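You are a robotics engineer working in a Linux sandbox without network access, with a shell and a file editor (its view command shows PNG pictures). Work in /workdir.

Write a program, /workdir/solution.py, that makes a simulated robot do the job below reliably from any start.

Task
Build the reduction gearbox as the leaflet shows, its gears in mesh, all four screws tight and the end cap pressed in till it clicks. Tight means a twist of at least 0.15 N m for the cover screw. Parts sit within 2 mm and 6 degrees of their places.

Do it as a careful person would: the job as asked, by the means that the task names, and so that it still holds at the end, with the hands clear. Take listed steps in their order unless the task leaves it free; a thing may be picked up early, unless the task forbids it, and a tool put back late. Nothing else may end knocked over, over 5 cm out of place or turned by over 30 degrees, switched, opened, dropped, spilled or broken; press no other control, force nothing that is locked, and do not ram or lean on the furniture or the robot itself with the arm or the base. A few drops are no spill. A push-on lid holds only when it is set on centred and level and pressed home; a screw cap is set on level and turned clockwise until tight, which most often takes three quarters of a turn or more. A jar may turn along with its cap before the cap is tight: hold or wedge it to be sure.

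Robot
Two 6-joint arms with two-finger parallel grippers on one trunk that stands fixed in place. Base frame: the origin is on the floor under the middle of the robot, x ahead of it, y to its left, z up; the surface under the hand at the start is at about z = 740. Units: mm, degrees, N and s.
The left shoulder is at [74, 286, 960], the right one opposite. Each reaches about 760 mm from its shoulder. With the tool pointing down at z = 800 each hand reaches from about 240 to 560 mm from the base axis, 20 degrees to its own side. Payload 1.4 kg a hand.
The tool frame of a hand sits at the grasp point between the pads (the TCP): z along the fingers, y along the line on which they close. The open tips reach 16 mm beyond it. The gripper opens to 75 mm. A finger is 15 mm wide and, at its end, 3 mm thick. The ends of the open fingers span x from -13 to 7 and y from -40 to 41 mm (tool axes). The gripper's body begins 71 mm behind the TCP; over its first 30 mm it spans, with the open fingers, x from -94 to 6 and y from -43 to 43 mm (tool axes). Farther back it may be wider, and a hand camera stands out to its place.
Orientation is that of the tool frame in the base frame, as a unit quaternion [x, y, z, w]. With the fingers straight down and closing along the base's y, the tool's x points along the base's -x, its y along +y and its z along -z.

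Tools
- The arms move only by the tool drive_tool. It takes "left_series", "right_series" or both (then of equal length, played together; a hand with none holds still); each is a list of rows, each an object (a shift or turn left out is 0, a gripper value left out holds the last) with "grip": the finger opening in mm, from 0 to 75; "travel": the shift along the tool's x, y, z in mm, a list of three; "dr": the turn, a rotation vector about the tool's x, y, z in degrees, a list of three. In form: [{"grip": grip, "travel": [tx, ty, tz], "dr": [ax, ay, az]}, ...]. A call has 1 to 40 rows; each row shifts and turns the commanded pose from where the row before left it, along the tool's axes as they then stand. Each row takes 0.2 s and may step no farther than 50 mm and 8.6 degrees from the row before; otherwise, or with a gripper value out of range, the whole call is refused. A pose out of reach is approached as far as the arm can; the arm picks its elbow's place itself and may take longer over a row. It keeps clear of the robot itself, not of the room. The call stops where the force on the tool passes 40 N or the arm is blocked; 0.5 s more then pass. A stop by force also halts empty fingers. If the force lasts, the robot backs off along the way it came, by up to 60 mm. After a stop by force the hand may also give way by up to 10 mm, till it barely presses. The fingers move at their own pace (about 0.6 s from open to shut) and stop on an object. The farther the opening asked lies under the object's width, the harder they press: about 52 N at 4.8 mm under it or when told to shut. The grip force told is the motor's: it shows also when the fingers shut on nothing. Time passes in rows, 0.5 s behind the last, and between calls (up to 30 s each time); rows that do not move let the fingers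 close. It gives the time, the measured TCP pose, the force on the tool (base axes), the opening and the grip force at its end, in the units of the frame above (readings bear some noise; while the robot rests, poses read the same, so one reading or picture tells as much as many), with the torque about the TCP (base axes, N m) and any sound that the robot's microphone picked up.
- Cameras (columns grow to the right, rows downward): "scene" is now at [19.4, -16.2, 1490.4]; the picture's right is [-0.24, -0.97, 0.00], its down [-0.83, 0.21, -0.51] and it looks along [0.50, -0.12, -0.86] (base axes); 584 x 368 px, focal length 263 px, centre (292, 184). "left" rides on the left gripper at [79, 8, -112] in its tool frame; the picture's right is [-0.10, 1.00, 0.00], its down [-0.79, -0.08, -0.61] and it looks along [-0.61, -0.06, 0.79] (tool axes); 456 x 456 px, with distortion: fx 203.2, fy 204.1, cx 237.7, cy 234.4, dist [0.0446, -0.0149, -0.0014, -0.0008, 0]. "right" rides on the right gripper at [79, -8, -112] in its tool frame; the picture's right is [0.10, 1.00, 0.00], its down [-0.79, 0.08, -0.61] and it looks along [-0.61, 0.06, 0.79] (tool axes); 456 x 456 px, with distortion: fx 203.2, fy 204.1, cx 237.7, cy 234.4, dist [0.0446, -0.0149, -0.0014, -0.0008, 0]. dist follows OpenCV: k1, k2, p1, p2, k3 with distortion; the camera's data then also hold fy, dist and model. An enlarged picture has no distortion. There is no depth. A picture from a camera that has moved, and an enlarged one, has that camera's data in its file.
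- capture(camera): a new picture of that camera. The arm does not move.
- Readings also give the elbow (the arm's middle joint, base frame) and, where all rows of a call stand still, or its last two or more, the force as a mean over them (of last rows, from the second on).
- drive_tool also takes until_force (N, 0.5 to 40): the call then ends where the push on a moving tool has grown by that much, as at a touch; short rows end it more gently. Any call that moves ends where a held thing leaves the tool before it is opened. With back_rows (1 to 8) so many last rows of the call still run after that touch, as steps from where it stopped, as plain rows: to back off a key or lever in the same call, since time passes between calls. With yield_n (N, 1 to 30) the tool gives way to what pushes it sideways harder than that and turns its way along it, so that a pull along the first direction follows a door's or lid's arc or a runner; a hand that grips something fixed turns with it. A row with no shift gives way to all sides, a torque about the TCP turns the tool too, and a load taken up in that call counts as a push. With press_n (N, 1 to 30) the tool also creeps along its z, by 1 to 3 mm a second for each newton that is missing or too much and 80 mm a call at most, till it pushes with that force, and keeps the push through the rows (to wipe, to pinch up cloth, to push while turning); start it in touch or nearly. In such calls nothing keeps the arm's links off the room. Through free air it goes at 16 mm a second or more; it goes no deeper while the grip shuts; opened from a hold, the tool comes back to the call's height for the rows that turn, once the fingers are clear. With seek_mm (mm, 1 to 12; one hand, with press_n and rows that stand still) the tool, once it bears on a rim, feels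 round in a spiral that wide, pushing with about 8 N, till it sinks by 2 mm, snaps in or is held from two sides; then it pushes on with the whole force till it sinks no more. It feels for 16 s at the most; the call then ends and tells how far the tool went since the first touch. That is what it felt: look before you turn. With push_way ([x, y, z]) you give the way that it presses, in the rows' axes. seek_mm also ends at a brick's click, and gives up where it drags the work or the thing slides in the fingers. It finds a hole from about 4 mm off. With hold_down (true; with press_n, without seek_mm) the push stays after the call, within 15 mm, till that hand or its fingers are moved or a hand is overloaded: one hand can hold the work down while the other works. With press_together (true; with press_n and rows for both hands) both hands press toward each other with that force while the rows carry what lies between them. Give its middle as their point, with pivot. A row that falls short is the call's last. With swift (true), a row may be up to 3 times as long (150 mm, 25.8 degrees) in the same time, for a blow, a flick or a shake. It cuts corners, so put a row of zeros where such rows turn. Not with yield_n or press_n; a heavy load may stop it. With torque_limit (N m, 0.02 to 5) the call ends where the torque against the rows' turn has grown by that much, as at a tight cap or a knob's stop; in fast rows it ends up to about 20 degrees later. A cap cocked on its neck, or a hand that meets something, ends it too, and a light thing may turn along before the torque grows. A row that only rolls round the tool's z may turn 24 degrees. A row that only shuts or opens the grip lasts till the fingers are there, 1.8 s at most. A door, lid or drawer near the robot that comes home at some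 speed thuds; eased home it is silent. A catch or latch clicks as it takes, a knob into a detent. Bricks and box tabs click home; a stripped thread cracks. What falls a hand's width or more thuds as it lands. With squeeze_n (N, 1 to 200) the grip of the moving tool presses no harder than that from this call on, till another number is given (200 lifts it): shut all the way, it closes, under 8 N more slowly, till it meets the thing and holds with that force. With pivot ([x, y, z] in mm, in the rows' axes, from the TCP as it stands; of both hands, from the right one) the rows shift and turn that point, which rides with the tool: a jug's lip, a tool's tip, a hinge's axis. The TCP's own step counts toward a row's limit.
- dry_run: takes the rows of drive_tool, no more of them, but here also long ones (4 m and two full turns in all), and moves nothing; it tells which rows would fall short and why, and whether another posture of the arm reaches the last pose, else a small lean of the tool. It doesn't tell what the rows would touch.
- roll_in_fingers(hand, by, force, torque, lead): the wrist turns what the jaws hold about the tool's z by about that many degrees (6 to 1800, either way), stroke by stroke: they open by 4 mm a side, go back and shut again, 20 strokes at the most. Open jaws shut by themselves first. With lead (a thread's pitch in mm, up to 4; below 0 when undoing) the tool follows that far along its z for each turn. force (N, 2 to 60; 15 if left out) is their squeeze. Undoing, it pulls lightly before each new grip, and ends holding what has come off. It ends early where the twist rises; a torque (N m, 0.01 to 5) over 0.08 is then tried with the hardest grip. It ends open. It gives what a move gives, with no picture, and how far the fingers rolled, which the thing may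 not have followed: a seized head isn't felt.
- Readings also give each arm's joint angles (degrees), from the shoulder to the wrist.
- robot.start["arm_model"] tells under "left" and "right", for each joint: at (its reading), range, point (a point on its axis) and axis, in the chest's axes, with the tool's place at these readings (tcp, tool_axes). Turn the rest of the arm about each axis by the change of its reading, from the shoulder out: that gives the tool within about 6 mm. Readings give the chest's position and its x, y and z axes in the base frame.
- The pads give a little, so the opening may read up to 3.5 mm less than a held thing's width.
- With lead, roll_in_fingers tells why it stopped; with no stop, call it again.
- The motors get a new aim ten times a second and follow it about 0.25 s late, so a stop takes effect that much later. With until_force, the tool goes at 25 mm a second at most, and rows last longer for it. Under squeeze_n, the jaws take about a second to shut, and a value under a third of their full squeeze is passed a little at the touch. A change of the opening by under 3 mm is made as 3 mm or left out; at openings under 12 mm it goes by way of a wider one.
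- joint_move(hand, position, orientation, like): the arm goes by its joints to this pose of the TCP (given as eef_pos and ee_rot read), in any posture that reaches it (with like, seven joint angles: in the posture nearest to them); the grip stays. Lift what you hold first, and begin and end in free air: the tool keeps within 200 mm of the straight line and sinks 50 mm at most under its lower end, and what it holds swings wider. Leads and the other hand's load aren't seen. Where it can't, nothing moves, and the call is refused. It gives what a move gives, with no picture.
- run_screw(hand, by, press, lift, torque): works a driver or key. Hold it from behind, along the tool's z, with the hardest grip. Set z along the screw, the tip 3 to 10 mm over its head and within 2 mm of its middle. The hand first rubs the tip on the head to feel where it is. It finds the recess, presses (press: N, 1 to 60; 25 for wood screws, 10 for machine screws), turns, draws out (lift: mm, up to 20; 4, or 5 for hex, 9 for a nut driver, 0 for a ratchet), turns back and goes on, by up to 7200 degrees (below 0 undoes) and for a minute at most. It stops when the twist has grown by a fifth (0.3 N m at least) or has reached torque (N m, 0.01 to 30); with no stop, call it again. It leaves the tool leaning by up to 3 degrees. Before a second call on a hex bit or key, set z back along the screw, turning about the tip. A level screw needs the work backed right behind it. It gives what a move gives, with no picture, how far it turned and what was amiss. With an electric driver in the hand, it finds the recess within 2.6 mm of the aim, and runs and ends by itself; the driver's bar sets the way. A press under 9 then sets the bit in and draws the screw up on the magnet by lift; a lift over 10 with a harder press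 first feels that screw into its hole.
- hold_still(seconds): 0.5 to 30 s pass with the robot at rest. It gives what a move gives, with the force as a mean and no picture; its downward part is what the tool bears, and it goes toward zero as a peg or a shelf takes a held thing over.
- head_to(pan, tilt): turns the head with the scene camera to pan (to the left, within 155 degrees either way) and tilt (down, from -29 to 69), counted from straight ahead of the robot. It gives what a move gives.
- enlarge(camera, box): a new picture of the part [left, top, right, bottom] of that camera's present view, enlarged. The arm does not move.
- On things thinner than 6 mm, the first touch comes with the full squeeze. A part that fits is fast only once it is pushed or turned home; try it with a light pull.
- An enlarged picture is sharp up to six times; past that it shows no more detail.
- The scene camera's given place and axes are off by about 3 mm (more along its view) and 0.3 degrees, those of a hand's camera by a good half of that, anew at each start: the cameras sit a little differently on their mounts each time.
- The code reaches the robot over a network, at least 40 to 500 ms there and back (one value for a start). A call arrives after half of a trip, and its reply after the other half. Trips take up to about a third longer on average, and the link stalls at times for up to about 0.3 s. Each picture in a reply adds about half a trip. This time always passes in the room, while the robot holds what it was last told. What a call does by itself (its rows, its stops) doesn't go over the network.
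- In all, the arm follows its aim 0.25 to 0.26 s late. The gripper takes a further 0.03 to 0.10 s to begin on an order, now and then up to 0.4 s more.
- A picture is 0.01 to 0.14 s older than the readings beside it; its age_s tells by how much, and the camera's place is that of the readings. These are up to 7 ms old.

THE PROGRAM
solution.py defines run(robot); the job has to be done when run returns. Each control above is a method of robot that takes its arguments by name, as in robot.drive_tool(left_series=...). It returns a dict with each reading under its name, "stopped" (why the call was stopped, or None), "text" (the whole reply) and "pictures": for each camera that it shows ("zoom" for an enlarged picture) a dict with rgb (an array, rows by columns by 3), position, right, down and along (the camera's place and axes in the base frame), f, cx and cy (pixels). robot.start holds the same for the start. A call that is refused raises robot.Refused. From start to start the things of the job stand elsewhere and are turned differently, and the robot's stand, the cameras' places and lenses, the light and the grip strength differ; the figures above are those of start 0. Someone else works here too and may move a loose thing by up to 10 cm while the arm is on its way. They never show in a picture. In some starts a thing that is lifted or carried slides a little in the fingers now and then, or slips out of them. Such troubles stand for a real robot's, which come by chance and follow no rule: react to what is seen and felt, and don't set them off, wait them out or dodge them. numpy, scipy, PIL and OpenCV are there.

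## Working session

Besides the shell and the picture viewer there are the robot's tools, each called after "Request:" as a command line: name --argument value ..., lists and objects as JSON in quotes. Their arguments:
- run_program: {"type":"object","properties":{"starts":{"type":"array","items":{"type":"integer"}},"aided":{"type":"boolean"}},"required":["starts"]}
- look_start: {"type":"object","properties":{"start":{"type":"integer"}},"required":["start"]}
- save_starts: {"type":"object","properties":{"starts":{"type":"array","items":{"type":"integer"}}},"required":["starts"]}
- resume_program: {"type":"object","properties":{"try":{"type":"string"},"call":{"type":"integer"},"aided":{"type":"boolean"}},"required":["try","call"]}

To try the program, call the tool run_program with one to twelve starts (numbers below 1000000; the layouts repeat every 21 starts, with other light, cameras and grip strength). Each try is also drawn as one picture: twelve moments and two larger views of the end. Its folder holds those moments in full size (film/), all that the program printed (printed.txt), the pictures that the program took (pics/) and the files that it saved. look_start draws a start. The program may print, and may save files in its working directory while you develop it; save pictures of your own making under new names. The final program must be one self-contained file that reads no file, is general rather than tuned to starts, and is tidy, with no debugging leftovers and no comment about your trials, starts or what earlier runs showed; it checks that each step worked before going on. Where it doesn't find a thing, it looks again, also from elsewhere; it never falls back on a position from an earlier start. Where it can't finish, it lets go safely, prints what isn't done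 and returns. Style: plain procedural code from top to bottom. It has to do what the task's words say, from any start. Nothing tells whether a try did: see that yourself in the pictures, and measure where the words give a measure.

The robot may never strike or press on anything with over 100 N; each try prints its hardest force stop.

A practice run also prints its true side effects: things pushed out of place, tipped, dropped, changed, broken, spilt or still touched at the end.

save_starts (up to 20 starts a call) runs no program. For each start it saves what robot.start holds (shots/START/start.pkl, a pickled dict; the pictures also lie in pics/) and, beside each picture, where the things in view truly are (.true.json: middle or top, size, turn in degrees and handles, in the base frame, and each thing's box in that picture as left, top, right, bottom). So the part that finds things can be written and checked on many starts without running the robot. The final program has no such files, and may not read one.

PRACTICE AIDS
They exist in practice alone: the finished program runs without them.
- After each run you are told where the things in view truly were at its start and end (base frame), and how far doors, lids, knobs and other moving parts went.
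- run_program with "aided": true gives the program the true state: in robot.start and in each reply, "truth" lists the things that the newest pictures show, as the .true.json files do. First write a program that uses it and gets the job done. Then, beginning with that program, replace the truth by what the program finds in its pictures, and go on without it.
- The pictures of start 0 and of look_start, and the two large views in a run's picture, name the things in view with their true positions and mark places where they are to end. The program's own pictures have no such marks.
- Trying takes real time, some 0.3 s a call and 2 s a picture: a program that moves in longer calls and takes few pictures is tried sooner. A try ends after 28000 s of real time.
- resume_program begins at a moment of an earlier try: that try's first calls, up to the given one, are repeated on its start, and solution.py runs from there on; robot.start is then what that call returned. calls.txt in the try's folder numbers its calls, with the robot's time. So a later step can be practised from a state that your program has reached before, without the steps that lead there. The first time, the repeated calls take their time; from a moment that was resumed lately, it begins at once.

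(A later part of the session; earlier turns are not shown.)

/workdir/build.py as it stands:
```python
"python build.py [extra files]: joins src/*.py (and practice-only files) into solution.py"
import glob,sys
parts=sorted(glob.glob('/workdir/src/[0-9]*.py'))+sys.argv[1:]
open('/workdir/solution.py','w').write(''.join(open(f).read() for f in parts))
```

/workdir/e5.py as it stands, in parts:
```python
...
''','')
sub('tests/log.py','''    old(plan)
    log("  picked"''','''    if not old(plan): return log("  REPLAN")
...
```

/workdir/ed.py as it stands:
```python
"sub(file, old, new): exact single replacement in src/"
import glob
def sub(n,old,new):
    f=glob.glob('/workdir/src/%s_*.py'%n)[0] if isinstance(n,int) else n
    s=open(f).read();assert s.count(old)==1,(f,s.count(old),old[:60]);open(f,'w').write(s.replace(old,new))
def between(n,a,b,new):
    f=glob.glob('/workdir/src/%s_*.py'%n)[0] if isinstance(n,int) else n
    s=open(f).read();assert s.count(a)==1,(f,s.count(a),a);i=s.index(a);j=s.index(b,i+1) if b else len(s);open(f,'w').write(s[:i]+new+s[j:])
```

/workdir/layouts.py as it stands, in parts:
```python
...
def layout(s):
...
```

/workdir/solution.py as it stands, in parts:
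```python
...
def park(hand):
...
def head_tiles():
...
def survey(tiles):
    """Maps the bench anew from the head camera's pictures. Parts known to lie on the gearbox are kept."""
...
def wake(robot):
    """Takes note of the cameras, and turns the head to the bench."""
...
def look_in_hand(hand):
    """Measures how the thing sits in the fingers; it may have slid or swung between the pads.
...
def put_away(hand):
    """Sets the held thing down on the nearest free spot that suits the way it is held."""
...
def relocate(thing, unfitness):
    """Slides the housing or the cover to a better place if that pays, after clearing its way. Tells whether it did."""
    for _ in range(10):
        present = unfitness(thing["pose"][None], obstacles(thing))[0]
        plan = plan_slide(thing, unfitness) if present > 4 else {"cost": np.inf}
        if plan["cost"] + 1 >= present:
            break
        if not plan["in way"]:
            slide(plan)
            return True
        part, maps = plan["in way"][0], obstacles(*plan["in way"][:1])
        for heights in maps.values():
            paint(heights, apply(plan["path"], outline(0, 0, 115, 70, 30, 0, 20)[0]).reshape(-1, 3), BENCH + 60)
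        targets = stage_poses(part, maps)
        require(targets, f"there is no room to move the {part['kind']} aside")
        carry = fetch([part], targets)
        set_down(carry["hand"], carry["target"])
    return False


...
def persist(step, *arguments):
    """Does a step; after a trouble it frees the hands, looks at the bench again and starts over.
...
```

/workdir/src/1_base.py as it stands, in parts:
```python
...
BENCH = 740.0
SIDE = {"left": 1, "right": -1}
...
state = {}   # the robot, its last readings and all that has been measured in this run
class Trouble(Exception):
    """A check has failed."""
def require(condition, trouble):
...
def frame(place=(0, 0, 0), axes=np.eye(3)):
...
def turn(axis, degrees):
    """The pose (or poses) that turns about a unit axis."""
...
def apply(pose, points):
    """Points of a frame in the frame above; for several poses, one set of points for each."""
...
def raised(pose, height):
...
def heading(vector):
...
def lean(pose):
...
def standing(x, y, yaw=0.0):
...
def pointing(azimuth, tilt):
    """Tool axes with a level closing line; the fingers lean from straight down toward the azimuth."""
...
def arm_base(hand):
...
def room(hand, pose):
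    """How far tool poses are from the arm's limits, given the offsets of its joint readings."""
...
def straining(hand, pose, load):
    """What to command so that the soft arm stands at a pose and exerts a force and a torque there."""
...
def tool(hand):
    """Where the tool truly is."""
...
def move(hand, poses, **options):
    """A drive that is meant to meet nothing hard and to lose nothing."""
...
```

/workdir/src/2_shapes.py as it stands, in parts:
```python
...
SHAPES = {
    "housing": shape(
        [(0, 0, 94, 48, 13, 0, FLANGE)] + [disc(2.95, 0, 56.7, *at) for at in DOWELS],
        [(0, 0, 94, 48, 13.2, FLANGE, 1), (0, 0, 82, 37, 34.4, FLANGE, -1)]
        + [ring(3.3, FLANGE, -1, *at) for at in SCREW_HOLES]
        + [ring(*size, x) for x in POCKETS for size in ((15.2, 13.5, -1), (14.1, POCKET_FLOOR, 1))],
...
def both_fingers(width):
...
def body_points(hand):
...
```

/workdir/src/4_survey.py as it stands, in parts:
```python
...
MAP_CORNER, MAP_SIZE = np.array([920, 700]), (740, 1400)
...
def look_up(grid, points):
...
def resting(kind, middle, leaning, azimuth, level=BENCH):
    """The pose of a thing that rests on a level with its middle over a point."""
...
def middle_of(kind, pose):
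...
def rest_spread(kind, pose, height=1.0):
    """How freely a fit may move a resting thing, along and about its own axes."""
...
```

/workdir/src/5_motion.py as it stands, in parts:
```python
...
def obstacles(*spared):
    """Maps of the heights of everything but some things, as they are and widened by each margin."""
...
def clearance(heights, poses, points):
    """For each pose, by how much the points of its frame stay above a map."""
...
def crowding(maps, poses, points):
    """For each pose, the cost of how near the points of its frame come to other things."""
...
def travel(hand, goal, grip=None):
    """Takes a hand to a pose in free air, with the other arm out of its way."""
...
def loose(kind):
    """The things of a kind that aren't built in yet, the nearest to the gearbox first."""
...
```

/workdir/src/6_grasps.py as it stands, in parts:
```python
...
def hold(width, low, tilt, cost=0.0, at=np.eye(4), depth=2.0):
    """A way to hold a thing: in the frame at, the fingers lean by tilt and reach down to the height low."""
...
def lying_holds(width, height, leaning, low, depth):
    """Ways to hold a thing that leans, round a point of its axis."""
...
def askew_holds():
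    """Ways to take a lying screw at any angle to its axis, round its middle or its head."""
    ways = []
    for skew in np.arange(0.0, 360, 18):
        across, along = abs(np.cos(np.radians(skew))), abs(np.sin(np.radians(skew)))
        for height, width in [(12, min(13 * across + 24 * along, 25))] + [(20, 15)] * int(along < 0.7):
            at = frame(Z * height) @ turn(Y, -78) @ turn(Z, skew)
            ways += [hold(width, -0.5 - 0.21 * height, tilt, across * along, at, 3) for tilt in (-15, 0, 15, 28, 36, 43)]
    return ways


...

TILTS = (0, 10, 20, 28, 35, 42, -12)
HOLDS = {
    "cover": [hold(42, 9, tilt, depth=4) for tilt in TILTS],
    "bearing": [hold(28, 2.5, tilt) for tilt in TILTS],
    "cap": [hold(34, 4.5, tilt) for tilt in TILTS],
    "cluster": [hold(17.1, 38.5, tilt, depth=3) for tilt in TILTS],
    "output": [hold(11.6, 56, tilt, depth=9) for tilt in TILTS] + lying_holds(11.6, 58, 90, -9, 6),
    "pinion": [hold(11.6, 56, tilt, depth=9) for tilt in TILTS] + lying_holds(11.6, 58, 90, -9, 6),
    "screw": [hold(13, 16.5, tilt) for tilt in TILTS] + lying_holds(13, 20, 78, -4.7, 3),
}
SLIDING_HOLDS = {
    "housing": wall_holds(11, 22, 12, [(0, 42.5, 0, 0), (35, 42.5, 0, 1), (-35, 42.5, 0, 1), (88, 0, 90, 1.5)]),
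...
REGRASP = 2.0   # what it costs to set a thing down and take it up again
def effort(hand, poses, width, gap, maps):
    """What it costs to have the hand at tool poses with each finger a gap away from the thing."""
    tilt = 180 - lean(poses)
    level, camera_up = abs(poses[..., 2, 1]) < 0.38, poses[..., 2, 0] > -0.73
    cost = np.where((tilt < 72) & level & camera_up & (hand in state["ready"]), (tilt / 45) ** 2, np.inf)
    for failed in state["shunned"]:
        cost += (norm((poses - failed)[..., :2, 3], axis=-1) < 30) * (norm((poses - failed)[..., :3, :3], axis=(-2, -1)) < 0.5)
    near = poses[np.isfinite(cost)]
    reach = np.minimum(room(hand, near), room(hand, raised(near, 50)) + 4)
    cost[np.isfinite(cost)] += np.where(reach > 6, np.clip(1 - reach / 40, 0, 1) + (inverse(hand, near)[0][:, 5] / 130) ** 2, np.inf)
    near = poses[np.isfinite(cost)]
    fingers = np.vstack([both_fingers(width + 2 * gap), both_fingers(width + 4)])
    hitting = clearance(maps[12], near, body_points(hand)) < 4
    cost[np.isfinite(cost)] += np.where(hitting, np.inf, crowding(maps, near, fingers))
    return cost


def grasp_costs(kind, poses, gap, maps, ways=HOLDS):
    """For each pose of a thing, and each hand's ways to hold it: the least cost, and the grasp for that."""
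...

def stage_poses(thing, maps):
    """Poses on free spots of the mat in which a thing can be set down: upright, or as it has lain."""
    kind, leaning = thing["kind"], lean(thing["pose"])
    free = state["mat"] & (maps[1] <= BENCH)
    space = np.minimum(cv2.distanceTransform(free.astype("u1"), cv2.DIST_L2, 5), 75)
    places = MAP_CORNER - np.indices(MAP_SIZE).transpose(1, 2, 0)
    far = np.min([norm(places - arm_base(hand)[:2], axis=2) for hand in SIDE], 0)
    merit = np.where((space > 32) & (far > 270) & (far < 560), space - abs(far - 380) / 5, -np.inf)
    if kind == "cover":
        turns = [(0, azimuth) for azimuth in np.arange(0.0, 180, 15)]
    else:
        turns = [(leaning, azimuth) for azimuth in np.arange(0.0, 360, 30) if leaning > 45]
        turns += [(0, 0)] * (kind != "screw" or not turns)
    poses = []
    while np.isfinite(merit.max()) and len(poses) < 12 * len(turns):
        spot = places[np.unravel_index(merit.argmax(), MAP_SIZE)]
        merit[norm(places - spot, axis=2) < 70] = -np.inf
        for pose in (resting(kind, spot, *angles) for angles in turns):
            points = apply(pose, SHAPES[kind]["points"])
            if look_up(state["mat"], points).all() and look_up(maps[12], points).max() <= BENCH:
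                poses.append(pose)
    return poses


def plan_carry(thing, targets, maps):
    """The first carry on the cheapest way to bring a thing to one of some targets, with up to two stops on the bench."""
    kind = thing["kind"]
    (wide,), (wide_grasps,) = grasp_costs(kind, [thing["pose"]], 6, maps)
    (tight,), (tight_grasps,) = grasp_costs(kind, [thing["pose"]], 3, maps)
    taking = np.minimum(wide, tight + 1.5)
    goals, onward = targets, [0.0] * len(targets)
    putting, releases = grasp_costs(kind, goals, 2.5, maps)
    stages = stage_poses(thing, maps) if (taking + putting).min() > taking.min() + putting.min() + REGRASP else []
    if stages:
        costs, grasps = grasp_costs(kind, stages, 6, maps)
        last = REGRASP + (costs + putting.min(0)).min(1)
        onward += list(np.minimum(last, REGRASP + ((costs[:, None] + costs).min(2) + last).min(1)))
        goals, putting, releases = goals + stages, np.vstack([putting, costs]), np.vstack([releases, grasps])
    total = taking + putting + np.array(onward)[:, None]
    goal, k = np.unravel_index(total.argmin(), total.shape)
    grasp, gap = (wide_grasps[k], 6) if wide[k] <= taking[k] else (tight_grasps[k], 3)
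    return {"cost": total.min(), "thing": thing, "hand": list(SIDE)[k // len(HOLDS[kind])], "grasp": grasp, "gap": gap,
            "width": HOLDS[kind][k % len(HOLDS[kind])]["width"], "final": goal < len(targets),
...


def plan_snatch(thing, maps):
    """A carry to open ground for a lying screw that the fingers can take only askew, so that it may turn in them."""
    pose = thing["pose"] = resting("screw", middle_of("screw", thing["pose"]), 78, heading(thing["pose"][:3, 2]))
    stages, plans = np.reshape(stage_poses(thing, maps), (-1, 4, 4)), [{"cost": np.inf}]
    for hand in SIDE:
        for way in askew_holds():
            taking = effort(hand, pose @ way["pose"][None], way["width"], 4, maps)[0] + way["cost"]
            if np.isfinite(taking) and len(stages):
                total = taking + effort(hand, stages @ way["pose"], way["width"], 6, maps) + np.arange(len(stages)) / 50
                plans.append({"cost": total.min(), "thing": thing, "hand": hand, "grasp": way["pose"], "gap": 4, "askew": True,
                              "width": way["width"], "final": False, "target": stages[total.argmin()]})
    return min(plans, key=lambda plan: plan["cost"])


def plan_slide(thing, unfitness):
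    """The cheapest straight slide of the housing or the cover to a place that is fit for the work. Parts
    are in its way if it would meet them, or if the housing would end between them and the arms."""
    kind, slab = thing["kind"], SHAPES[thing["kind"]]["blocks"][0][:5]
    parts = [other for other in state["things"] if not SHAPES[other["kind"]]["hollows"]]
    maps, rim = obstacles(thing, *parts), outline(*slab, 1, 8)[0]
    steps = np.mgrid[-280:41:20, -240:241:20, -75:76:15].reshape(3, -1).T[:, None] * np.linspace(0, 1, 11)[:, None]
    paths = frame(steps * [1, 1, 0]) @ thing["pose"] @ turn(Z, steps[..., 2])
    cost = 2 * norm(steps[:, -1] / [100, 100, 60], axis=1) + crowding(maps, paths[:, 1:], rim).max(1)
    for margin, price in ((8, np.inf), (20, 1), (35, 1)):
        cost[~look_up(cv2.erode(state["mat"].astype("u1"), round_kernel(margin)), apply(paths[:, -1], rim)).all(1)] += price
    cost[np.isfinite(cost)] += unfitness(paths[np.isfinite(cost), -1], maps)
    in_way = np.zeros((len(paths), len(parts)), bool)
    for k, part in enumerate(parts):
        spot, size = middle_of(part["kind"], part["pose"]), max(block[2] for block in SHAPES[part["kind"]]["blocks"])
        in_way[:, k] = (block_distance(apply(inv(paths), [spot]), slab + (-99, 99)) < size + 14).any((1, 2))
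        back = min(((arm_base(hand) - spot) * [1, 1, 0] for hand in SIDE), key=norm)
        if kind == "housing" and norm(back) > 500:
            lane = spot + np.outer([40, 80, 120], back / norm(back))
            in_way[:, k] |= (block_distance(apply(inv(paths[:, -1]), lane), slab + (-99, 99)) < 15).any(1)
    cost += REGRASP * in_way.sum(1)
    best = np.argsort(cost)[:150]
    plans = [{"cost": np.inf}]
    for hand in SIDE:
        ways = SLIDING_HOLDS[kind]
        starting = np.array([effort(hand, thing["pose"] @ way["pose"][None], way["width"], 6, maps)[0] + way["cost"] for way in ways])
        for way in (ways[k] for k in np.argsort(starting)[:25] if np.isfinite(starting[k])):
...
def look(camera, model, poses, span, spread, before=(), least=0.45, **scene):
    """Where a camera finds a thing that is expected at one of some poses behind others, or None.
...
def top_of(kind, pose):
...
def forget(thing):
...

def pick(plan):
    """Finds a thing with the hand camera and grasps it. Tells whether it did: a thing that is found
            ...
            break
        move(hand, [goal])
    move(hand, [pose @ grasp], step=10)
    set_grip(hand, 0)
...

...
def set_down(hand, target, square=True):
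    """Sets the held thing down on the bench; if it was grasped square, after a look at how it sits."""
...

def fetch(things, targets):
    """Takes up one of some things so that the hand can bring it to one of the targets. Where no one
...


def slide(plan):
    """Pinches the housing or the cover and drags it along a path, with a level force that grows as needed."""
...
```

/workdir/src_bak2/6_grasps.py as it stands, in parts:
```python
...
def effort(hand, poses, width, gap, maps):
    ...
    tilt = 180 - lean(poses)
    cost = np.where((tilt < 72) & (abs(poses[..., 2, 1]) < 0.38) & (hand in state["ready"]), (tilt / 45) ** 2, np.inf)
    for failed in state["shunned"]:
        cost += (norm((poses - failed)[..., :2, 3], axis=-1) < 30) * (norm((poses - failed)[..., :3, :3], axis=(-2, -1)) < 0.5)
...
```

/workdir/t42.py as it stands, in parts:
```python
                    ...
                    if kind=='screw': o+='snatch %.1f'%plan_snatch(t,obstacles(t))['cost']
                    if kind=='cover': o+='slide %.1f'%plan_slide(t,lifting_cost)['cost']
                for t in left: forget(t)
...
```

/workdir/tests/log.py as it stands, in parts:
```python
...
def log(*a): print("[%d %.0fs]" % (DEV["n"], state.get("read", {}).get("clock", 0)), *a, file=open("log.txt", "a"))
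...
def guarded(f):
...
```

View /workdir/v/a.png

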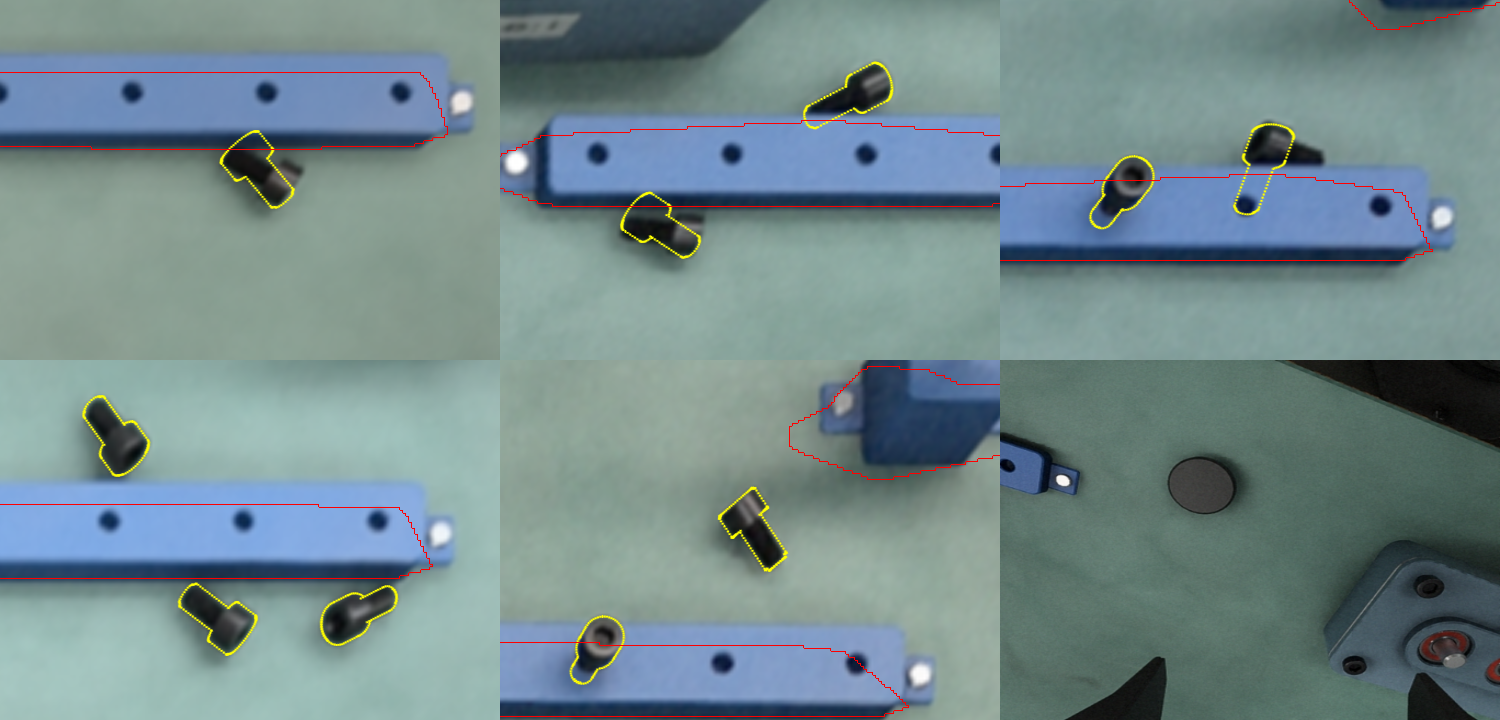

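```bash
cd /workdir && cat > e7.py <<'E'
from ed import *
between(6,'TILTS = (','SLIDING_HOLDS','''TILTS = (0, 10, 20, 28, 35, 42, -12)
HOLDS = {
    "cover": [hold(42, 9, tilt, depth=4) for tilt in TILTS],
    "bearing": [hold(28, 2.5, tilt) for tilt in TILTS + (46, 49)],
    "cap": [hold(34, 4.5, tilt) for tilt in TILTS + (49,)],
    "cluster": [hold(17.1, 38.5, tilt, depth=3) for tilt in TILTS + (50, 58)],
    "output": [hold(11.6, 56, tilt, depth=9) for tilt in TILTS + (50, 58, 65)] + lying_holds(11.6, 58, 90, -9, 6),
    "screw": [hold(13, 16.5, tilt) for tilt in TILTS] + lying_holds(13, 20, 78, -4.7, 3),
}
HOLDS["pinion"] = HOLDS["output"]
''')
sub(6,'for tilt in (-15, 0, 15, 28, 36, 43)]\n    return ways','for tilt in (-15, 0, 15, 28, 36, 43, 48)]\n    return ways')
sub(6,'''    level, camera_up = abs(poses[..., 2, 1]) < 0.38, poses[..., 2, 0] > -0.73
    cost = np.where((tilt < 72) & level & camera_up & (hand in state["ready"]), (tilt / 45) ** 2, np.inf)
''','''    cost = np.where((tilt < 72) & (abs(poses[..., 2, 1]) < 0.38) & (hand in state["ready"]), (tilt / 45) ** 2, np.inf)
''')
sub(6,'''    putting, releases = grasp_costs(kind, goals, 2.5, maps)
''','''    putting, releases = grasp_costs(kind, goals, 2.5, maps)
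    putting[(np.array(goals)[:, None] @ releases)[..., 2, 0] < -0.7] = np.inf   # the camera would be too low to see the seat
''')
sub(6,'''    free = state["mat"] & (maps[1] <= BENCH)
    space = np.minimum(cv2.distanceTransform(free.astype("u1"), cv2.DIST_L2, 5), 75)
    places = MAP_CORNER - np.indices(MAP_SIZE).transpose(1, 2, 0)
    far = np.min([norm(places - arm_base(hand)[:2], axis=2) for hand in SIDE], 0)
    merit = np.where((space > 32) & (far > 270) & (far < 560), space - abs(far - 380) / 5, -np.inf)
''','''    places, space, far = ground(maps)
    merit = np.where((space > 32) & (far > 270) & (far < 560), np.minimum(space, 75) - abs(far - 380) / 5, -np.inf)
''')
sub(6,'''def stage_poses(''','''def ground(maps):
    """For each spot of the map: its place, the free space round it (below zero within things) and how far it is from an arm."""
    free = (state["mat"] & (maps[1] <= BENCH)).astype("u1")
    places = MAP_CORNER - np.indices(MAP_SIZE).transpose(1, 2, 0)
    space = cv2.distanceTransform(free, cv2.DIST_L2, 5) - cv2.distanceTransform(1 - free, cv2.DIST_L2, 5)
    return places, space, np.min([norm(places - arm_base(hand)[:2], axis=2) for hand in SIDE], 0)


def stage_poses(''')
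between(6,'def plan_snatch','def plan_slide','''def plan_snatch(thing, maps):
    """A carry to open ground for a lying screw that the fingers can take only askew, so that it may turn in them."""
    pose = thing["pose"] = resting("screw", middle_of("screw", thing["pose"]), 78, heading(thing["pose"][:3, 2]))
    stages, plans = np.reshape(stage_poses(thing, maps), (-1, 4, 4)), [{"cost": np.inf}]
    for hand in SIDE:
        for way in askew_holds():
            taking = effort(hand, pose @ way["pose"][None], way["width"], 4, maps)[0] + way["cost"] + 2 * REGRASP
            if np.isfinite(taking) and len(stages):
                total = taking + effort(hand, stages @ way["pose"], way["width"], 6, maps) + np.arange(len(stages)) / 50
                plans.append({"cost": total.min(), "thing": thing, "hand": hand, "grasp": way["pose"], "gap": 4, "askew": True,
                              "width": way["width"], "final": False, "target": stages[total.argmin()]})
    return min(plans, key=lambda plan: plan["cost"])


def rake_spot(kind, pose):
    """The top of a flat thing where a fingertip gets hold of it: a screw's head, else the middle."""
    return np.r_[apply(pose, 20 * Z * (kind == "screw"))[:2], top_of(kind, pose)]


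def plan_rake(thing, maps):
    """A stroke of the closed fingertips that draws a flat thing to open ground or toward an arm.
    The hand reaches farthest when it is rolled on its side."""
    kind, plans = thing["kind"], [{"cost": np.inf}]
    _, space, far = ground(maps)
    strokes = np.vstack([length * turn(Z, np.arange(0, 360, 15))[:, :3, 0] for length in range(20, 61, 5)])
    lanes = middle_of(kind, thing["pose"]) + strokes[:, None] * np.linspace(0, 1, 12)[:, None]
    widths = look_up(space, lanes)
    merit = np.minimum(widths, 30) - 1.5 * np.maximum(look_up(far, lanes), 600)
    gain = (merit[:, -1] - merit[:, 0]) * (widths.min(1) >= min(widths[0, 0] - 1, 19)) - norm(strokes, axis=1) / 20
    stroke, spot = strokes[gain.argmax()], rake_spot(kind, thing["pose"])
    for hand in state["ready"] if gain.max() > 5 else ():
        tilts, rolls, asides = np.reshape(np.meshgrid((-20, 15, 30, 42, 50, 55), (0, 70, -70, 100, -100), range(-60, 61, 20)), (3, -1))
        axes = pointing(heading(spot - arm_base(hand)) + asides, tilts) @ turn(Z, rolls)
        corners = apply(axes, [(x, y, 16) for x in (-6, 6) for y in (-1, 1)])
        touches = frame(-corners[np.arange(len(axes)), corners[..., 2].argmin(1)] - 2 * stroke / norm(stroke)) @ axes
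        poses = frame(spot + np.array([25 * Z, 2 * Z, 2 * Z + stroke / 2, 2 * Z + stroke]))[:, None] @ touches
        cost = 8 + (tilts / 45) ** 2 + abs(rolls) / 100 + abs(asides) / 200 + crowding(maps, poses, both_fingers(0)).max(0) / 4
        cost[(room(hand, poses).min(0) < 3) | (clearance(maps[6], poses, body_points(hand)).min(0) < 3)] = np.inf
        plans.append({"cost": cost.min(), "thing": thing, "hand": hand, "touch": touches[cost.argmin()], "stroke": stroke})
    return min(plans, key=lambda plan: plan["cost"])


''')
between(6,'def pick(plan)','    move(hand, [pose @ grasp], step=10)','''def locate(hand, thing, pose, span, doubt):
    """Where the hand camera finds a resting thing within span mm of a pose. One that leans may also point
    up to doubt degrees another way."""
    kind, middle = thing["kind"], frame(middle_of(thing["kind"], pose))
    turns = sorted(range(-doubt, doubt + 1, 8), key=abs) if lean(pose) > 12 else [0]
    guesses = [middle @ turn(Z, angle) @ inv(middle) @ pose for angle in turns]
    seen = look(hand, SHAPES[kind], guesses, span, rest_spread(kind, pose, height=4), heights=obstacles(thing)[0])
    if seen is None and kind != "housing":
        state["ruled out"].append((kind, thing["pose"][:3, 3]))
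        forget(thing)
    require(seen is not None, f"the {kind} isn't where it was")
    return seen


def note(thing, seen):
    """Enters a thing in the map as a hand camera has seen it; small shifts are put down to the arm."""
    shift = middle_of(thing["kind"], thing["pose"]) - middle_of(thing["kind"], seen)
    thing["pose"] = frame(shift if norm(shift[:2]) < 7 else shift * Z) @ seen


def pick(plan):
    """Finds a thing with the hand camera and grasps it. Tells whether it did: a thing that is found
    to point another way than planned for is only noted."""
    hand, thing, grasp = plan["hand"], plan["thing"], plan["grasp"]
    kind, pose = thing["kind"], thing["pose"]
    above = top_of(kind, pose) - apply(pose @ grasp, both_fingers(0))[:, 2].min()
    travel(hand, raised(pose @ grasp, above + 35), grip=plan["width"] + 2 * plan["gap"])
    for span, doubt in ((24, 176 if kind == "screw" else 32), (6, 8), (4, 0), (4, 0)):
        pose = locate(hand, thing, pose, span, doubt)
        if lean(inv(thing["pose"]) @ pose) > 12:
            note(thing, pose)
            return False
        goal = raised(pose @ grasp, above + 6)
        if span < 24 and norm((goal - tool(hand))[:2, 3]) < 1.2:
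            break
        move(hand, [goal])
''')
between(6,'def fetch(','def slide','''def rake(plan):
    """Sets the closed fingertips on a flat thing with a light push and draws it along."""
    hand, thing, stroke = plan["hand"], plan["thing"], frame(plan["stroke"])
    kind, pose = thing["kind"], thing["pose"]
    travel(hand, raised(frame(rake_spot(kind, pose)) @ plan["touch"], 25), grip=0)
    for span, doubt, height in ((24, 176, 10), (6, 8, 6), (4, 8, 3)):
        pose = locate(hand, thing, pose, span, doubt)
        touch = frame(rake_spot(kind, pose)) @ plan["touch"]
        move(hand, [raised(touch, height)], step=10)
    commands = [straining(hand, raised(aim, -2), np.r_[-2 * Z, 0, 0, 0]) for aim in (touch, stroke @ touch)]
    move(hand, [*commands, raised(stroke @ touch, 30)], step=4, start=raised(touch, height))
    note(thing, locate(hand, thing, frame(plan["stroke"] / 2) @ pose, 40, 176))


def fetch(things, targets):
    """Takes up one of some things so that the hand can bring it to one of the targets. Where no one
    grasp will do, it moves the thing to a better spot first and takes it up anew. Gives the last plan."""
    for _ in range(8):
        plans = []
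        for thing in things:
            plans.append(plan_carry(thing, targets, obstacles(thing)))
            if plans[-1]["cost"] < 3:
                break
        for thing in things if min(plan["cost"] for plan in plans) > 7 else ():
            if thing["kind"] == "screw" and lean(thing["pose"]) > 45:
                plans.append(plan_snatch(thing, obstacles(thing)))
            if top_of(thing["kind"], thing["pose"]) < BENCH + 17:
                plans.append(plan_rake(thing, obstacles(thing)))
        plan = min(plans, key=lambda plan: plan["cost"])
        require(np.isfinite(plan["cost"]), f"the {things[0]['kind']} can't be grasped where it lies")
        if "stroke" in plan:
            rake(plan)
        elif pick(plan):
            if plan["final"]:
                return plan
            set_down(plan["hand"], plan["target"], "askew" not in plan)
        things = [plan["thing"]]
    raise Trouble(f"the {things[0]['kind']} can't be brought to its place")


''')
sub('t42.py','''                    if kind=='cover':''','''                    if kind in('screw','bearing','cap'):
                        r=plan_rake(t,obstacles(t));o+=' rake %.1f %s'%(r['cost'],(r['stroke'][:2].round(),round(180-lean(r['touch']))) if 'stroke' in r else '')
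                    if kind=='cover':''')
s=open('tests/log.py').read()+'''@wrap
def _plan_rake(old, thing, maps):
    p = old(thing, maps); log(" RAKE plan", thing["pose"][:3, 3].round(), "cost %.2f" % p["cost"], *((p["hand"], p["stroke"].round(), "tilt %.0f" % (180 - lean(p["touch"]))) if "hand" in p else ())); return p
@wrap
def _rake(old, plan):
    a = plan["thing"]["pose"]; log(" RAKE", plan["thing"]["kind"]); old(plan); log(" RAKED", (middle_of(plan["thing"]["kind"], plan["thing"]["pose"]) - middle_of(plan["thing"]["kind"], a)).round(1))
'''
open('tests/log.py','w').write(s)
sub('lg.py','SLIDE|','SLIDE|RAKE|')
E
python e7.py; (python t42.py 0 1 4 5 7 8 > /tmp/l1.txt 2>&1 &  python t42.py 10 12 13 15 17 19 > /tmp/l2.txt 2>&1; wait); cat /tmp/l1.txt /tmp/l2.txt
```

```text
0 awk 3.7 | INF screw[ 376. -424.]snatch inf rake 8.1 (array([-20.,   0.]), 15) INF screw[ 591. -544.]snatch 6.4 rake inf 
1 slide->[407. 102.] [] awk 0.7 | INF bearing[717. 407.] rake 9.6 (array([-58., -16.]), 42)
4 slide->[ 403. -151.] ['screw', 'screw'](1.1)(2.2) awk 3.4 | INF cover[ 569. -391.]slide 2.4 INF screw[ 442. -379.]snatch 4.9 rake 8.5 (array([19.,  5.]), 20)
5 slide->[482.  -5.] ['bearing', 'cluster', 'cap'](inf)(0.4)(0.8) awk 2.8 | INF bearing[782. 262.] rake 10.3 (array([-43.,  25.]), 55) INF output[761.  91.] INF cover[ 686. -357.]slide 6.7 screw[ 533. -281.] 5.7
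7 slide->[466. -52.] [] awk 1.7 | INF bearing[331. -83.] rake inf 
8 slide->[422.   8.] [] awk 0.0 | INF bearing[497. 220.] rake 8.7 (array([-14.,  14.]), 15)
10 slide->[452. -13.] [] awk 0.6 | INF cover[ 598. -273.]slide 3.8 INF screw[ 444. -286.]snatch 5.7 rake inf 
12 slide->[ 371. -128.] ['cap'](0.0) awk 1.2 | INF cover[ 591. -307.]slide 3.2 INF screw[ 327. -358.]snatch inf rake 8.1 (array([-22.,  12.]), 15) INF screw[ 369. -418.]snatch inf rake 8.8 (array([30.,  0.]), 15) INF screw[ 650. -456.]snatch 6.2 rake 8.4 (array([-10.,  17.]), 30)
13 slide->[458. -24.] ['bearing', 'cap'](0.0)(0.0) awk 0.5 | INF bearing[666.  24.] rake 9.6 (array([-52.,  30.]), 42) INF cover[ 643. -310.]slide 5.7 screw[ 465. -202.] 7.0
15 slide->[431. -73.] [] awk 1.3 | pinion[742. 232.] 6.1 INF cover[ 698. -444.]slide 8.1 INF screw[ 464. -381.]snatch inf rake 8.5 (array([35.,  0.]), 20) INF screw[ 736. -247.]snatch 7.8 rake 9.2 (array([-60.,   0.]), 50)
17 slide->[ 444. -104.] ['bearing', 'output'](0.1)(0.4) awk 3.1 | INF cover[ 648. -220.]slide 5.2 INF screw[ 578. -421.]snatch 5.5 rake inf 
19 slide->[477. -39.] ['cluster'](0.0) awk 2.4 | output[737. 236.] 5.6 INF cover[ 632. -364.]slide 5.3
```

```bash
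cd /workdir && cat > t45.py <<'E'
from layouts import *
layout(5);state['housing']['pose']=standing(482,-5,90)
for k in ('cluster','cap'): forget(loose(k)[0])
t=loose('output')[0];maps=obstacles(t);print(t['pose'])
for low in (56,62):
  for tilt in (58,62,65,68,71):
    w=hold(11.6,low,tilt,depth=9);P=t['pose']@turn(Z,np.arange(-45,46,15))@w['pose']
    print(low,tilt,room('left',P).round(),room('left',raised(P,50)).round(),clearance(maps[12],P,body_points('left')).round(),crowding(maps,P,both_fingers(24)))
E
python t45.py
```

```text
[[  1.     0.     0.02 760.33]
 [ -0.     1.    -0.01  90.94]
 [ -0.02   0.01   1.   742.04]
 [  0.     0.     0.     1.  ]]
56 58 [ -36.  -19.  -15.  -22.  -41.  -72. -117.] [ -41.  -24.  -19.  -26.  -45.  -77. -122.] [30. 44. 43. 43. 43. 42. 41.] [0. 0. 0. 0. 0. 0. 0.]
56 62 [ -25.   -8.   -3.  -10.  -30.  -62. -109.] [ -28.  -11.   -6.  -13.  -33.  -66. -114.] [20. 33. 33. 33. 32. 32. 31.] [0. 0. 0. 0. 0. 0. 0.]
56 65 [ -17.    0.    6.   -2.  -22.  -55. -104.] [ -20.   -2.    4.   -4.  -25.  -58. -108.] [12. 25. 25. 25. 24. 24. 23.] [0. 0. 0. 0. 0. 0. 0.]
56 68 [-10.   8.  13.   5. -16. -49. -98.] [ -12.    7.   12.    4.  -17.  -51. -101.] [ 5. 18. 18. 17. 17. 16. 16.] [0. 0. 0. 0. 0. 0. 0.]
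56 71 [ -4.  14.  19.  11.  -9. -43. -92.] [ -4.  14.  20.  12. -10. -44. -95.] [-3. 10. 10. 10.  9.  9.  8.] [0. 0. 0. 0. 0. 0. 0.]
62 58 [ -36.  -20.  -15.  -22.  -41.  -72. -117.] [ -41.  -25.  -20.  -27.  -46.  -78. -123.] [36. 50. 49. 49. 49. 48. 47.] [0. 0. 0. 0. 0. 0. 0.]
62 62 [ -25.   -8.   -3.  -10.  -30.  -62. -110.] [ -29.  -12.   -6.  -14.  -34.  -67. -115.] [26. 39. 39. 39. 38. 38. 37.] [0. 0. 0. 0. 0. 0. 0.]
62 65 [ -17.    0.    5.   -2.  -23.  -55. -104.] [ -20.   -2.    3.   -5.  -25.  -59. -109.] [18. 31. 31. 31. 30. 30. 29.] [0. 0. 0. 0. 0. 0. 0.]
62 68 [-10.   8.  13.   5. -16. -49. -98.] [ -12.    6.   11.    3.  -18.  -51. -102.] [11. 24. 24. 23. 23. 22. 22.] [0. 0. 0. 0. 0. 0. 0.]
62 71 [ -4.  14.  20.  12.  -9. -43. -92.] [ -5.  14.  19.  11. -10. -44. -95.] [ 3. 16. 16. 16. 15. 15. 14.] [0. 0. 0. 0. 0. 0. 0.]
```

```bash
cd /workdir && cat > e8.py <<'E'
from ed import *
sub(6,'TILTS + (50, 58, 65)]','TILTS + (50, 57, 64, 70)]')
sub(6,'''        part, maps = plan["in way"][0], obstacles(*plan["in way"][:1])
''','''        part = max(plan["in way"], key=lambda part: top_of(part["kind"], part["pose"]))
        maps = obstacles(part)
''')
E
python e8.py; cat > tests/drill.py <<'E'

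def drill(kind, place):
    near = [t for t in loose(kind) if norm(middle_of(kind, t["pose"])[:2] - place) < 150 or len(loose(kind)) == 1]
    require(near, "none")
    thing = min(near, key=lambda t: norm(middle_of(kind, t["pose"])[:2] - place))
    seat = {'bearing': (0, 0, 11), 'output': (45, 0, 7), 'cluster': (0, 0, 7), 'pinion': (-45, 0, 7), 'screw': (80, 35, 49), 'cap': (0, 0, 66)}[kind]
    plan = fetch([thing], [state["housing"]["pose"] @ frame(seat)])
    travel(plan["hand"], raised(plan["target"] @ state["held"][plan["hand"]][1], 70)); look_in_hand(plan["hand"])
    put_away(plan["hand"])
DRILLS = {(682, -65): [("output", (761, 91)), ("bearing", (782, 262)), ("screw", (533, -281))],
          (492, -133): [("pinion", (742, 232)), ("screw", (464, -381)), ("screw", (736, -247)), ("bearing", (701, 112))],
          (469, -63): [("screw", (376, -424)), ("screw", (591, -544))],
          (431, -288): [("screw", (327, -358)), ("screw", (369, -418)), ("screw", (650, -456))]}
def run(robot):
    wake(robot)
    tiles = head_tiles(); survey(tiles)
    key = min(DRILLS, key=lambda k: norm(state["housing"]["pose"][:2, 3] - k))
    if persist(prepare): return
    for d in DRILLS[key]: log("RESULT", persist(drill, *d))
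    for hand in SIDE: park(hand)
run = guarded(run)
E
python build.py tests/log.py tests/drill.py; python -c "exec(open('solution.py').read())"
```

```text
(no output)
```

Request:
run_program --starts '[89,99,84,96]'

```text
start 89: the program ran to its end; ended at 544 s after 192 calls; force stops 0; side effects: none; picture: runs/032_start89/film.png
truly, at the start (base frame, mm): gearbox housing middle [682.0, -65.0, 769.0], turned -43.0 degrees; sealed bearing middle [499.0, 51.0, 744.0], turned -63.0 degrees; sealed bearing middle [412.0, 68.0, 744.0], turned 170.0 degrees; sealed bearing middle [563.0, 217.0, 744.0], turned -121.0 degrees; sealed bearing middle [619.0, 341.0, 744.0], turned 72.0 degrees; sealed bearing middle [783.0, 262.0, 744.0], turned -81.0 degrees; sealed bearing middle [445.0, 220.0, 744.0], turned -6.0 degrees; output shaft middle [763.0, 90.0, 780.0], turned 96.0 degrees; cluster gear shaft middle [517.0, 75.0, 768.0], turned -122.0 degrees; input pinion shaft middle [508.0, 284.0, 780.0], turned -166.0 degrees; gearbox cover middle [688.0, -358.0, 749.0], turned -80.0 degrees; end cap middle [532.0, -14.0, 746.0], turned -160.0 degrees; cover screw middle [550.0, -165.0, 745.0], turned -17.0 degrees; cover screw middle [534.0, -281.0, 746.0], turned 27.0 degrees; cover screw middle [473.0, -315.0, 746.0], turned 44.0 degrees; cover screw middle [474.0, -364.0, 745.0], turned -112.0 degrees
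truly, at the end (base frame, mm): gearbox housing middle [682.0, -65.0, 769.0], turned -43.0 degrees; sealed bearing middle [452.0, -180.0, 744.0], turned -63.0 degrees; sealed bearing middle [447.0, -275.0, 744.0], turned 125.0 degrees; sealed bearing middle [563.0, 217.0, 744.0], turned -121.0 degrees; sealed bearing middle [619.0, 341.0, 744.0], turned 72.0 degrees; sealed bearing middle [783.0, 262.0, 744.0], turned -81.0 degrees; sealed bearing middle [445.0, 220.0, 744.0], turned -6.0 degrees; output shaft middle [763.0, 90.0, 780.0], turned 96.0 degrees; cluster gear shaft middle [583.0, 123.0, 765.0], turned -117.0 degrees; input pinion shaft middle [508.0, 284.0, 780.0], turned -166.0 degrees; gearbox cover middle [688.0, -358.0, 749.0], turned -80.0 degrees; end cap middle [478.0, -534.0, 746.0], turned 139.0 degrees; leaflet middle [911.0, -10.0, 873.0], turned -90.0 degrees

start 99: the program ran to its end; ended at 539 s after 218 calls; force stops 0; side effects: none; picture: runs/032_start99/film.png
truly, at the start (base frame, mm): gearbox housing middle [492.0, -133.0, 769.0], turned -141.0 degrees; sealed bearing middle [543.0, 46.0, 744.0], turned 93.0 degrees; sealed bearing middle [412.0, 130.0, 744.0], turned 179.0 degrees; sealed bearing middle [526.0, 286.0, 744.0], turned 8.0 degrees; sealed bearing middle [700.0, 113.0, 744.0], turned 107.0 degrees; sealed bearing middle [597.0, 25.0, 744.0], turned -114.0 degrees; sealed bearing middle [491.0, 45.0, 744.0], turned 28.0 degrees; output shaft middle [503.0, 141.0, 780.0], turned -34.0 degrees; cluster gear shaft middle [653.0, -53.0, 768.0], turned 167.0 degrees; input pinion shaft middle [740.0, 232.0, 780.0], turned -36.0 degrees; gearbox cover middle [700.0, -443.0, 749.0], turned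 -176.0 degrees; end cap middle [582.0, -296.0, 746.0], turned 113.0 degrees; cover screw middle [735.0, -246.0, 745.0], turned 140.0 degrees; cover screw middle [450.0, -328.0, 756.0], turned -90.0 degrees; cover screw middle [471.0, -389.0, 745.0], turned -49.0 degrees; cover screw middle [469.0, -498.0, 745.0], turned -176.0 degrees
truly, at the end (base frame, mm): gearbox housing middle [444.0, -77.0, 769.0], turned -96.0 degrees; sealed bearing middle [543.0, 46.0, 744.0], turned 93.0 degrees; sealed bearing middle [412.0, 130.0, 744.0], turned 179.0 degrees; sealed bearing middle [526.0, 286.0, 744.0], turned 8.0 degrees; sealed bearing middle [437.0, 343.0, 744.0], turned 137.0 degrees; sealed bearing middle [597.0, 25.0, 744.0], turned -114.0 degrees; sealed bearing middle [491.0, 45.0, 744.0], turned 28.0 degrees; output shaft middle [503.0, 141.0, 780.0], turned -34.0 degrees; cluster gear shaft middle [653.0, -53.0, 768.0], turned 167.0 degrees; input pinion shaft middle [521.0, -227.0, 780.0], turned -81.0 degrees; gearbox cover middle [700.0, -443.0, 749.0], turned -176.0 degrees; end cap middle [582.0, -296.0, 746.0], turned 113.0 degrees; cover screw middle [439.0, 230.0, 745.0], turned -144.0 degrees; cover screw middle [469.0, -498.0, 745.0], turned -176.0 degrees

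start 84: the program ran to its end; ended at 358 s after 145 calls; force stops 0; side effects: none; picture: runs/032_start84/film.png
truly, at the start (base frame, mm): gearbox housing middle [469.0, -63.0, 769.0], turned 88.0 degrees; sealed bearing middle [578.0, -189.0, 744.0], turned 119.0 degrees; sealed bearing middle [444.0, 195.0, 744.0], turned 5.0 degrees; sealed bearing middle [559.0, 20.0, 744.0], turned 156.0 degrees; sealed bearing middle [667.0, 161.0, 744.0], turned 147.0 degrees; sealed bearing middle [376.0, -101.0, 744.0], turned -180.0 degrees; sealed bearing middle [343.0, 103.0, 744.0], turned -141.0 degrees; output shaft middle [454.0, 106.0, 780.0], turned 137.0 degrees; cluster gear shaft middle [637.0, -114.0, 768.0], turned 160.0 degrees; input pinion shaft middle [340.0, 192.0, 780.0], turned -163.0 degrees; gearbox cover middle [607.0, -382.0, 749.0], turned 105.0 degrees; end cap middle [376.0, -244.0, 746.0], turned -134.0 degrees; cover screw middle [461.0, -305.0, 745.0], turned 116.0 degrees; cover screw middle [493.0, -376.0, 745.0], turned 0.0 degrees; cover screw middle [377.0, -423.0, 745.0], turned 1.0 degrees; cover screw middle [591.0, -543.0, 745.0], turned -170.0 degrees
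truly, at the end (base frame, mm): gearbox housing middle [419.0, -45.0, 769.0], turned 88.0 degrees; sealed bearing middle [578.0, -189.0, 744.0], turned 119.0 degrees; sealed bearing middle [444.0, 195.0, 744.0], turned 5.0 degrees; sealed bearing middle [559.0, 20.0, 744.0], turned 156.0 degrees; sealed bearing middle [667.0, 161.0, 744.0], turned 147.0 degrees; sealed bearing middle [377.0, -558.0, 744.0], turned 135.0 degrees; sealed bearing middle [343.0, 103.0, 744.0], turned -141.0 degrees; output shaft middle [454.0, 106.0, 780.0], turned 137.0 degrees; cluster gear shaft middle [637.0, -114.0, 768.0], turned 160.0 degrees; input pinion shaft middle [340.0, 192.0, 780.0], turned -163.0 degrees; gearbox cover middle [607.0, -382.0, 749.0], turned 105.0 degrees; end cap middle [376.0, -244.0, 746.0], turned -134.0 degrees; cover screw middle [461.0, -305.0, 745.0], turned 116.0 degrees; cover screw middle [493.0, -376.0, 745.0], turned 0.0 degrees; cover screw middle [377.0, -416.0, 745.0], turned 112.0 degrees; cover screw middle [464.0, -214.0, 745.0], turned -56.0 degrees

start 96: the program ran to its end; ended at 402 s after 184 calls; force stops 0; side effects: none; picture: runs/032_start96/film.png
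truly, at the start (base frame, mm): gearbox housing middle [431.0, -288.0, 769.0], turned 92.0 degrees; sealed bearing middle [295.0, 75.0, 744.0], turned 3.0 degrees; sealed bearing middle [477.0, -82.0, 744.0], turned -89.0 degrees; sealed bearing middle [469.0, 309.0, 744.0], turned 139.0 degrees; sealed bearing middle [460.0, 54.0, 744.0], turned 113.0 degrees; sealed bearing middle [622.0, 177.0, 744.0], turned 92.0 degrees; sealed bearing middle [664.0, 37.0, 744.0], turned -161.0 degrees; output shaft middle [381.0, 14.0, 780.0], turned -4.0 degrees; cluster gear shaft middle [595.0, -94.0, 768.0], turned -93.0 degrees; input pinion shaft middle [373.0, 328.0, 780.0], turned 2.0 degrees; gearbox cover middle [593.0, -308.0, 749.0], turned 88.0 degrees; end cap middle [403.0, -126.0, 746.0], turned -156.0 degrees; cover screw middle [274.0, 1.0, 745.0], turned -135.0 degrees; cover screw middle [327.0, -358.0, 745.0], turned 131.0 degrees; cover screw middle [371.0, -419.0, 745.0], turned 168.0 degrees; cover screw middle [650.0, -456.0, 745.0], turned -7.0 degrees
truly, at the end (base frame, mm): gearbox housing middle [377.0, -135.0, 769.0], turned 122.0 degrees; sealed bearing middle [295.0, 75.0, 744.0], turned 3.0 degrees; sealed bearing middle [477.0, -82.0, 744.0], turned -89.0 degrees; sealed bearing middle [469.0, 309.0, 744.0], turned 139.0 degrees; sealed bearing middle [460.0, 54.0, 744.0], turned 113.0 degrees; sealed bearing middle [622.0, 177.0, 744.0], turned 92.0 degrees; sealed bearing middle [664.0, 37.0, 744.0], turned -161.0 degrees; output shaft middle [381.0, 14.0, 780.0], turned -4.0 degrees; cluster gear shaft middle [595.0, -94.0, 768.0], turned -93.0 degrees; input pinion shaft middle [373.0, 328.0, 780.0], turned 2.0 degrees; gearbox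 cover middle [593.0, -308.0, 749.0], turned 88.0 degrees; end cap middle [368.0, -550.0, 746.0], turned 129.0 degrees; cover screw middle [274.0, 1.0, 745.0], turned -135.0 degrees; cover screw middle [414.0, 161.0, 745.0], turned -175.0 degrees; cover screw middle [362.0, 99.0, 745.0], turned -25.0 degrees; red hex key middle [440.0, -490.0, 796.0], turned -90.0 degrees
```

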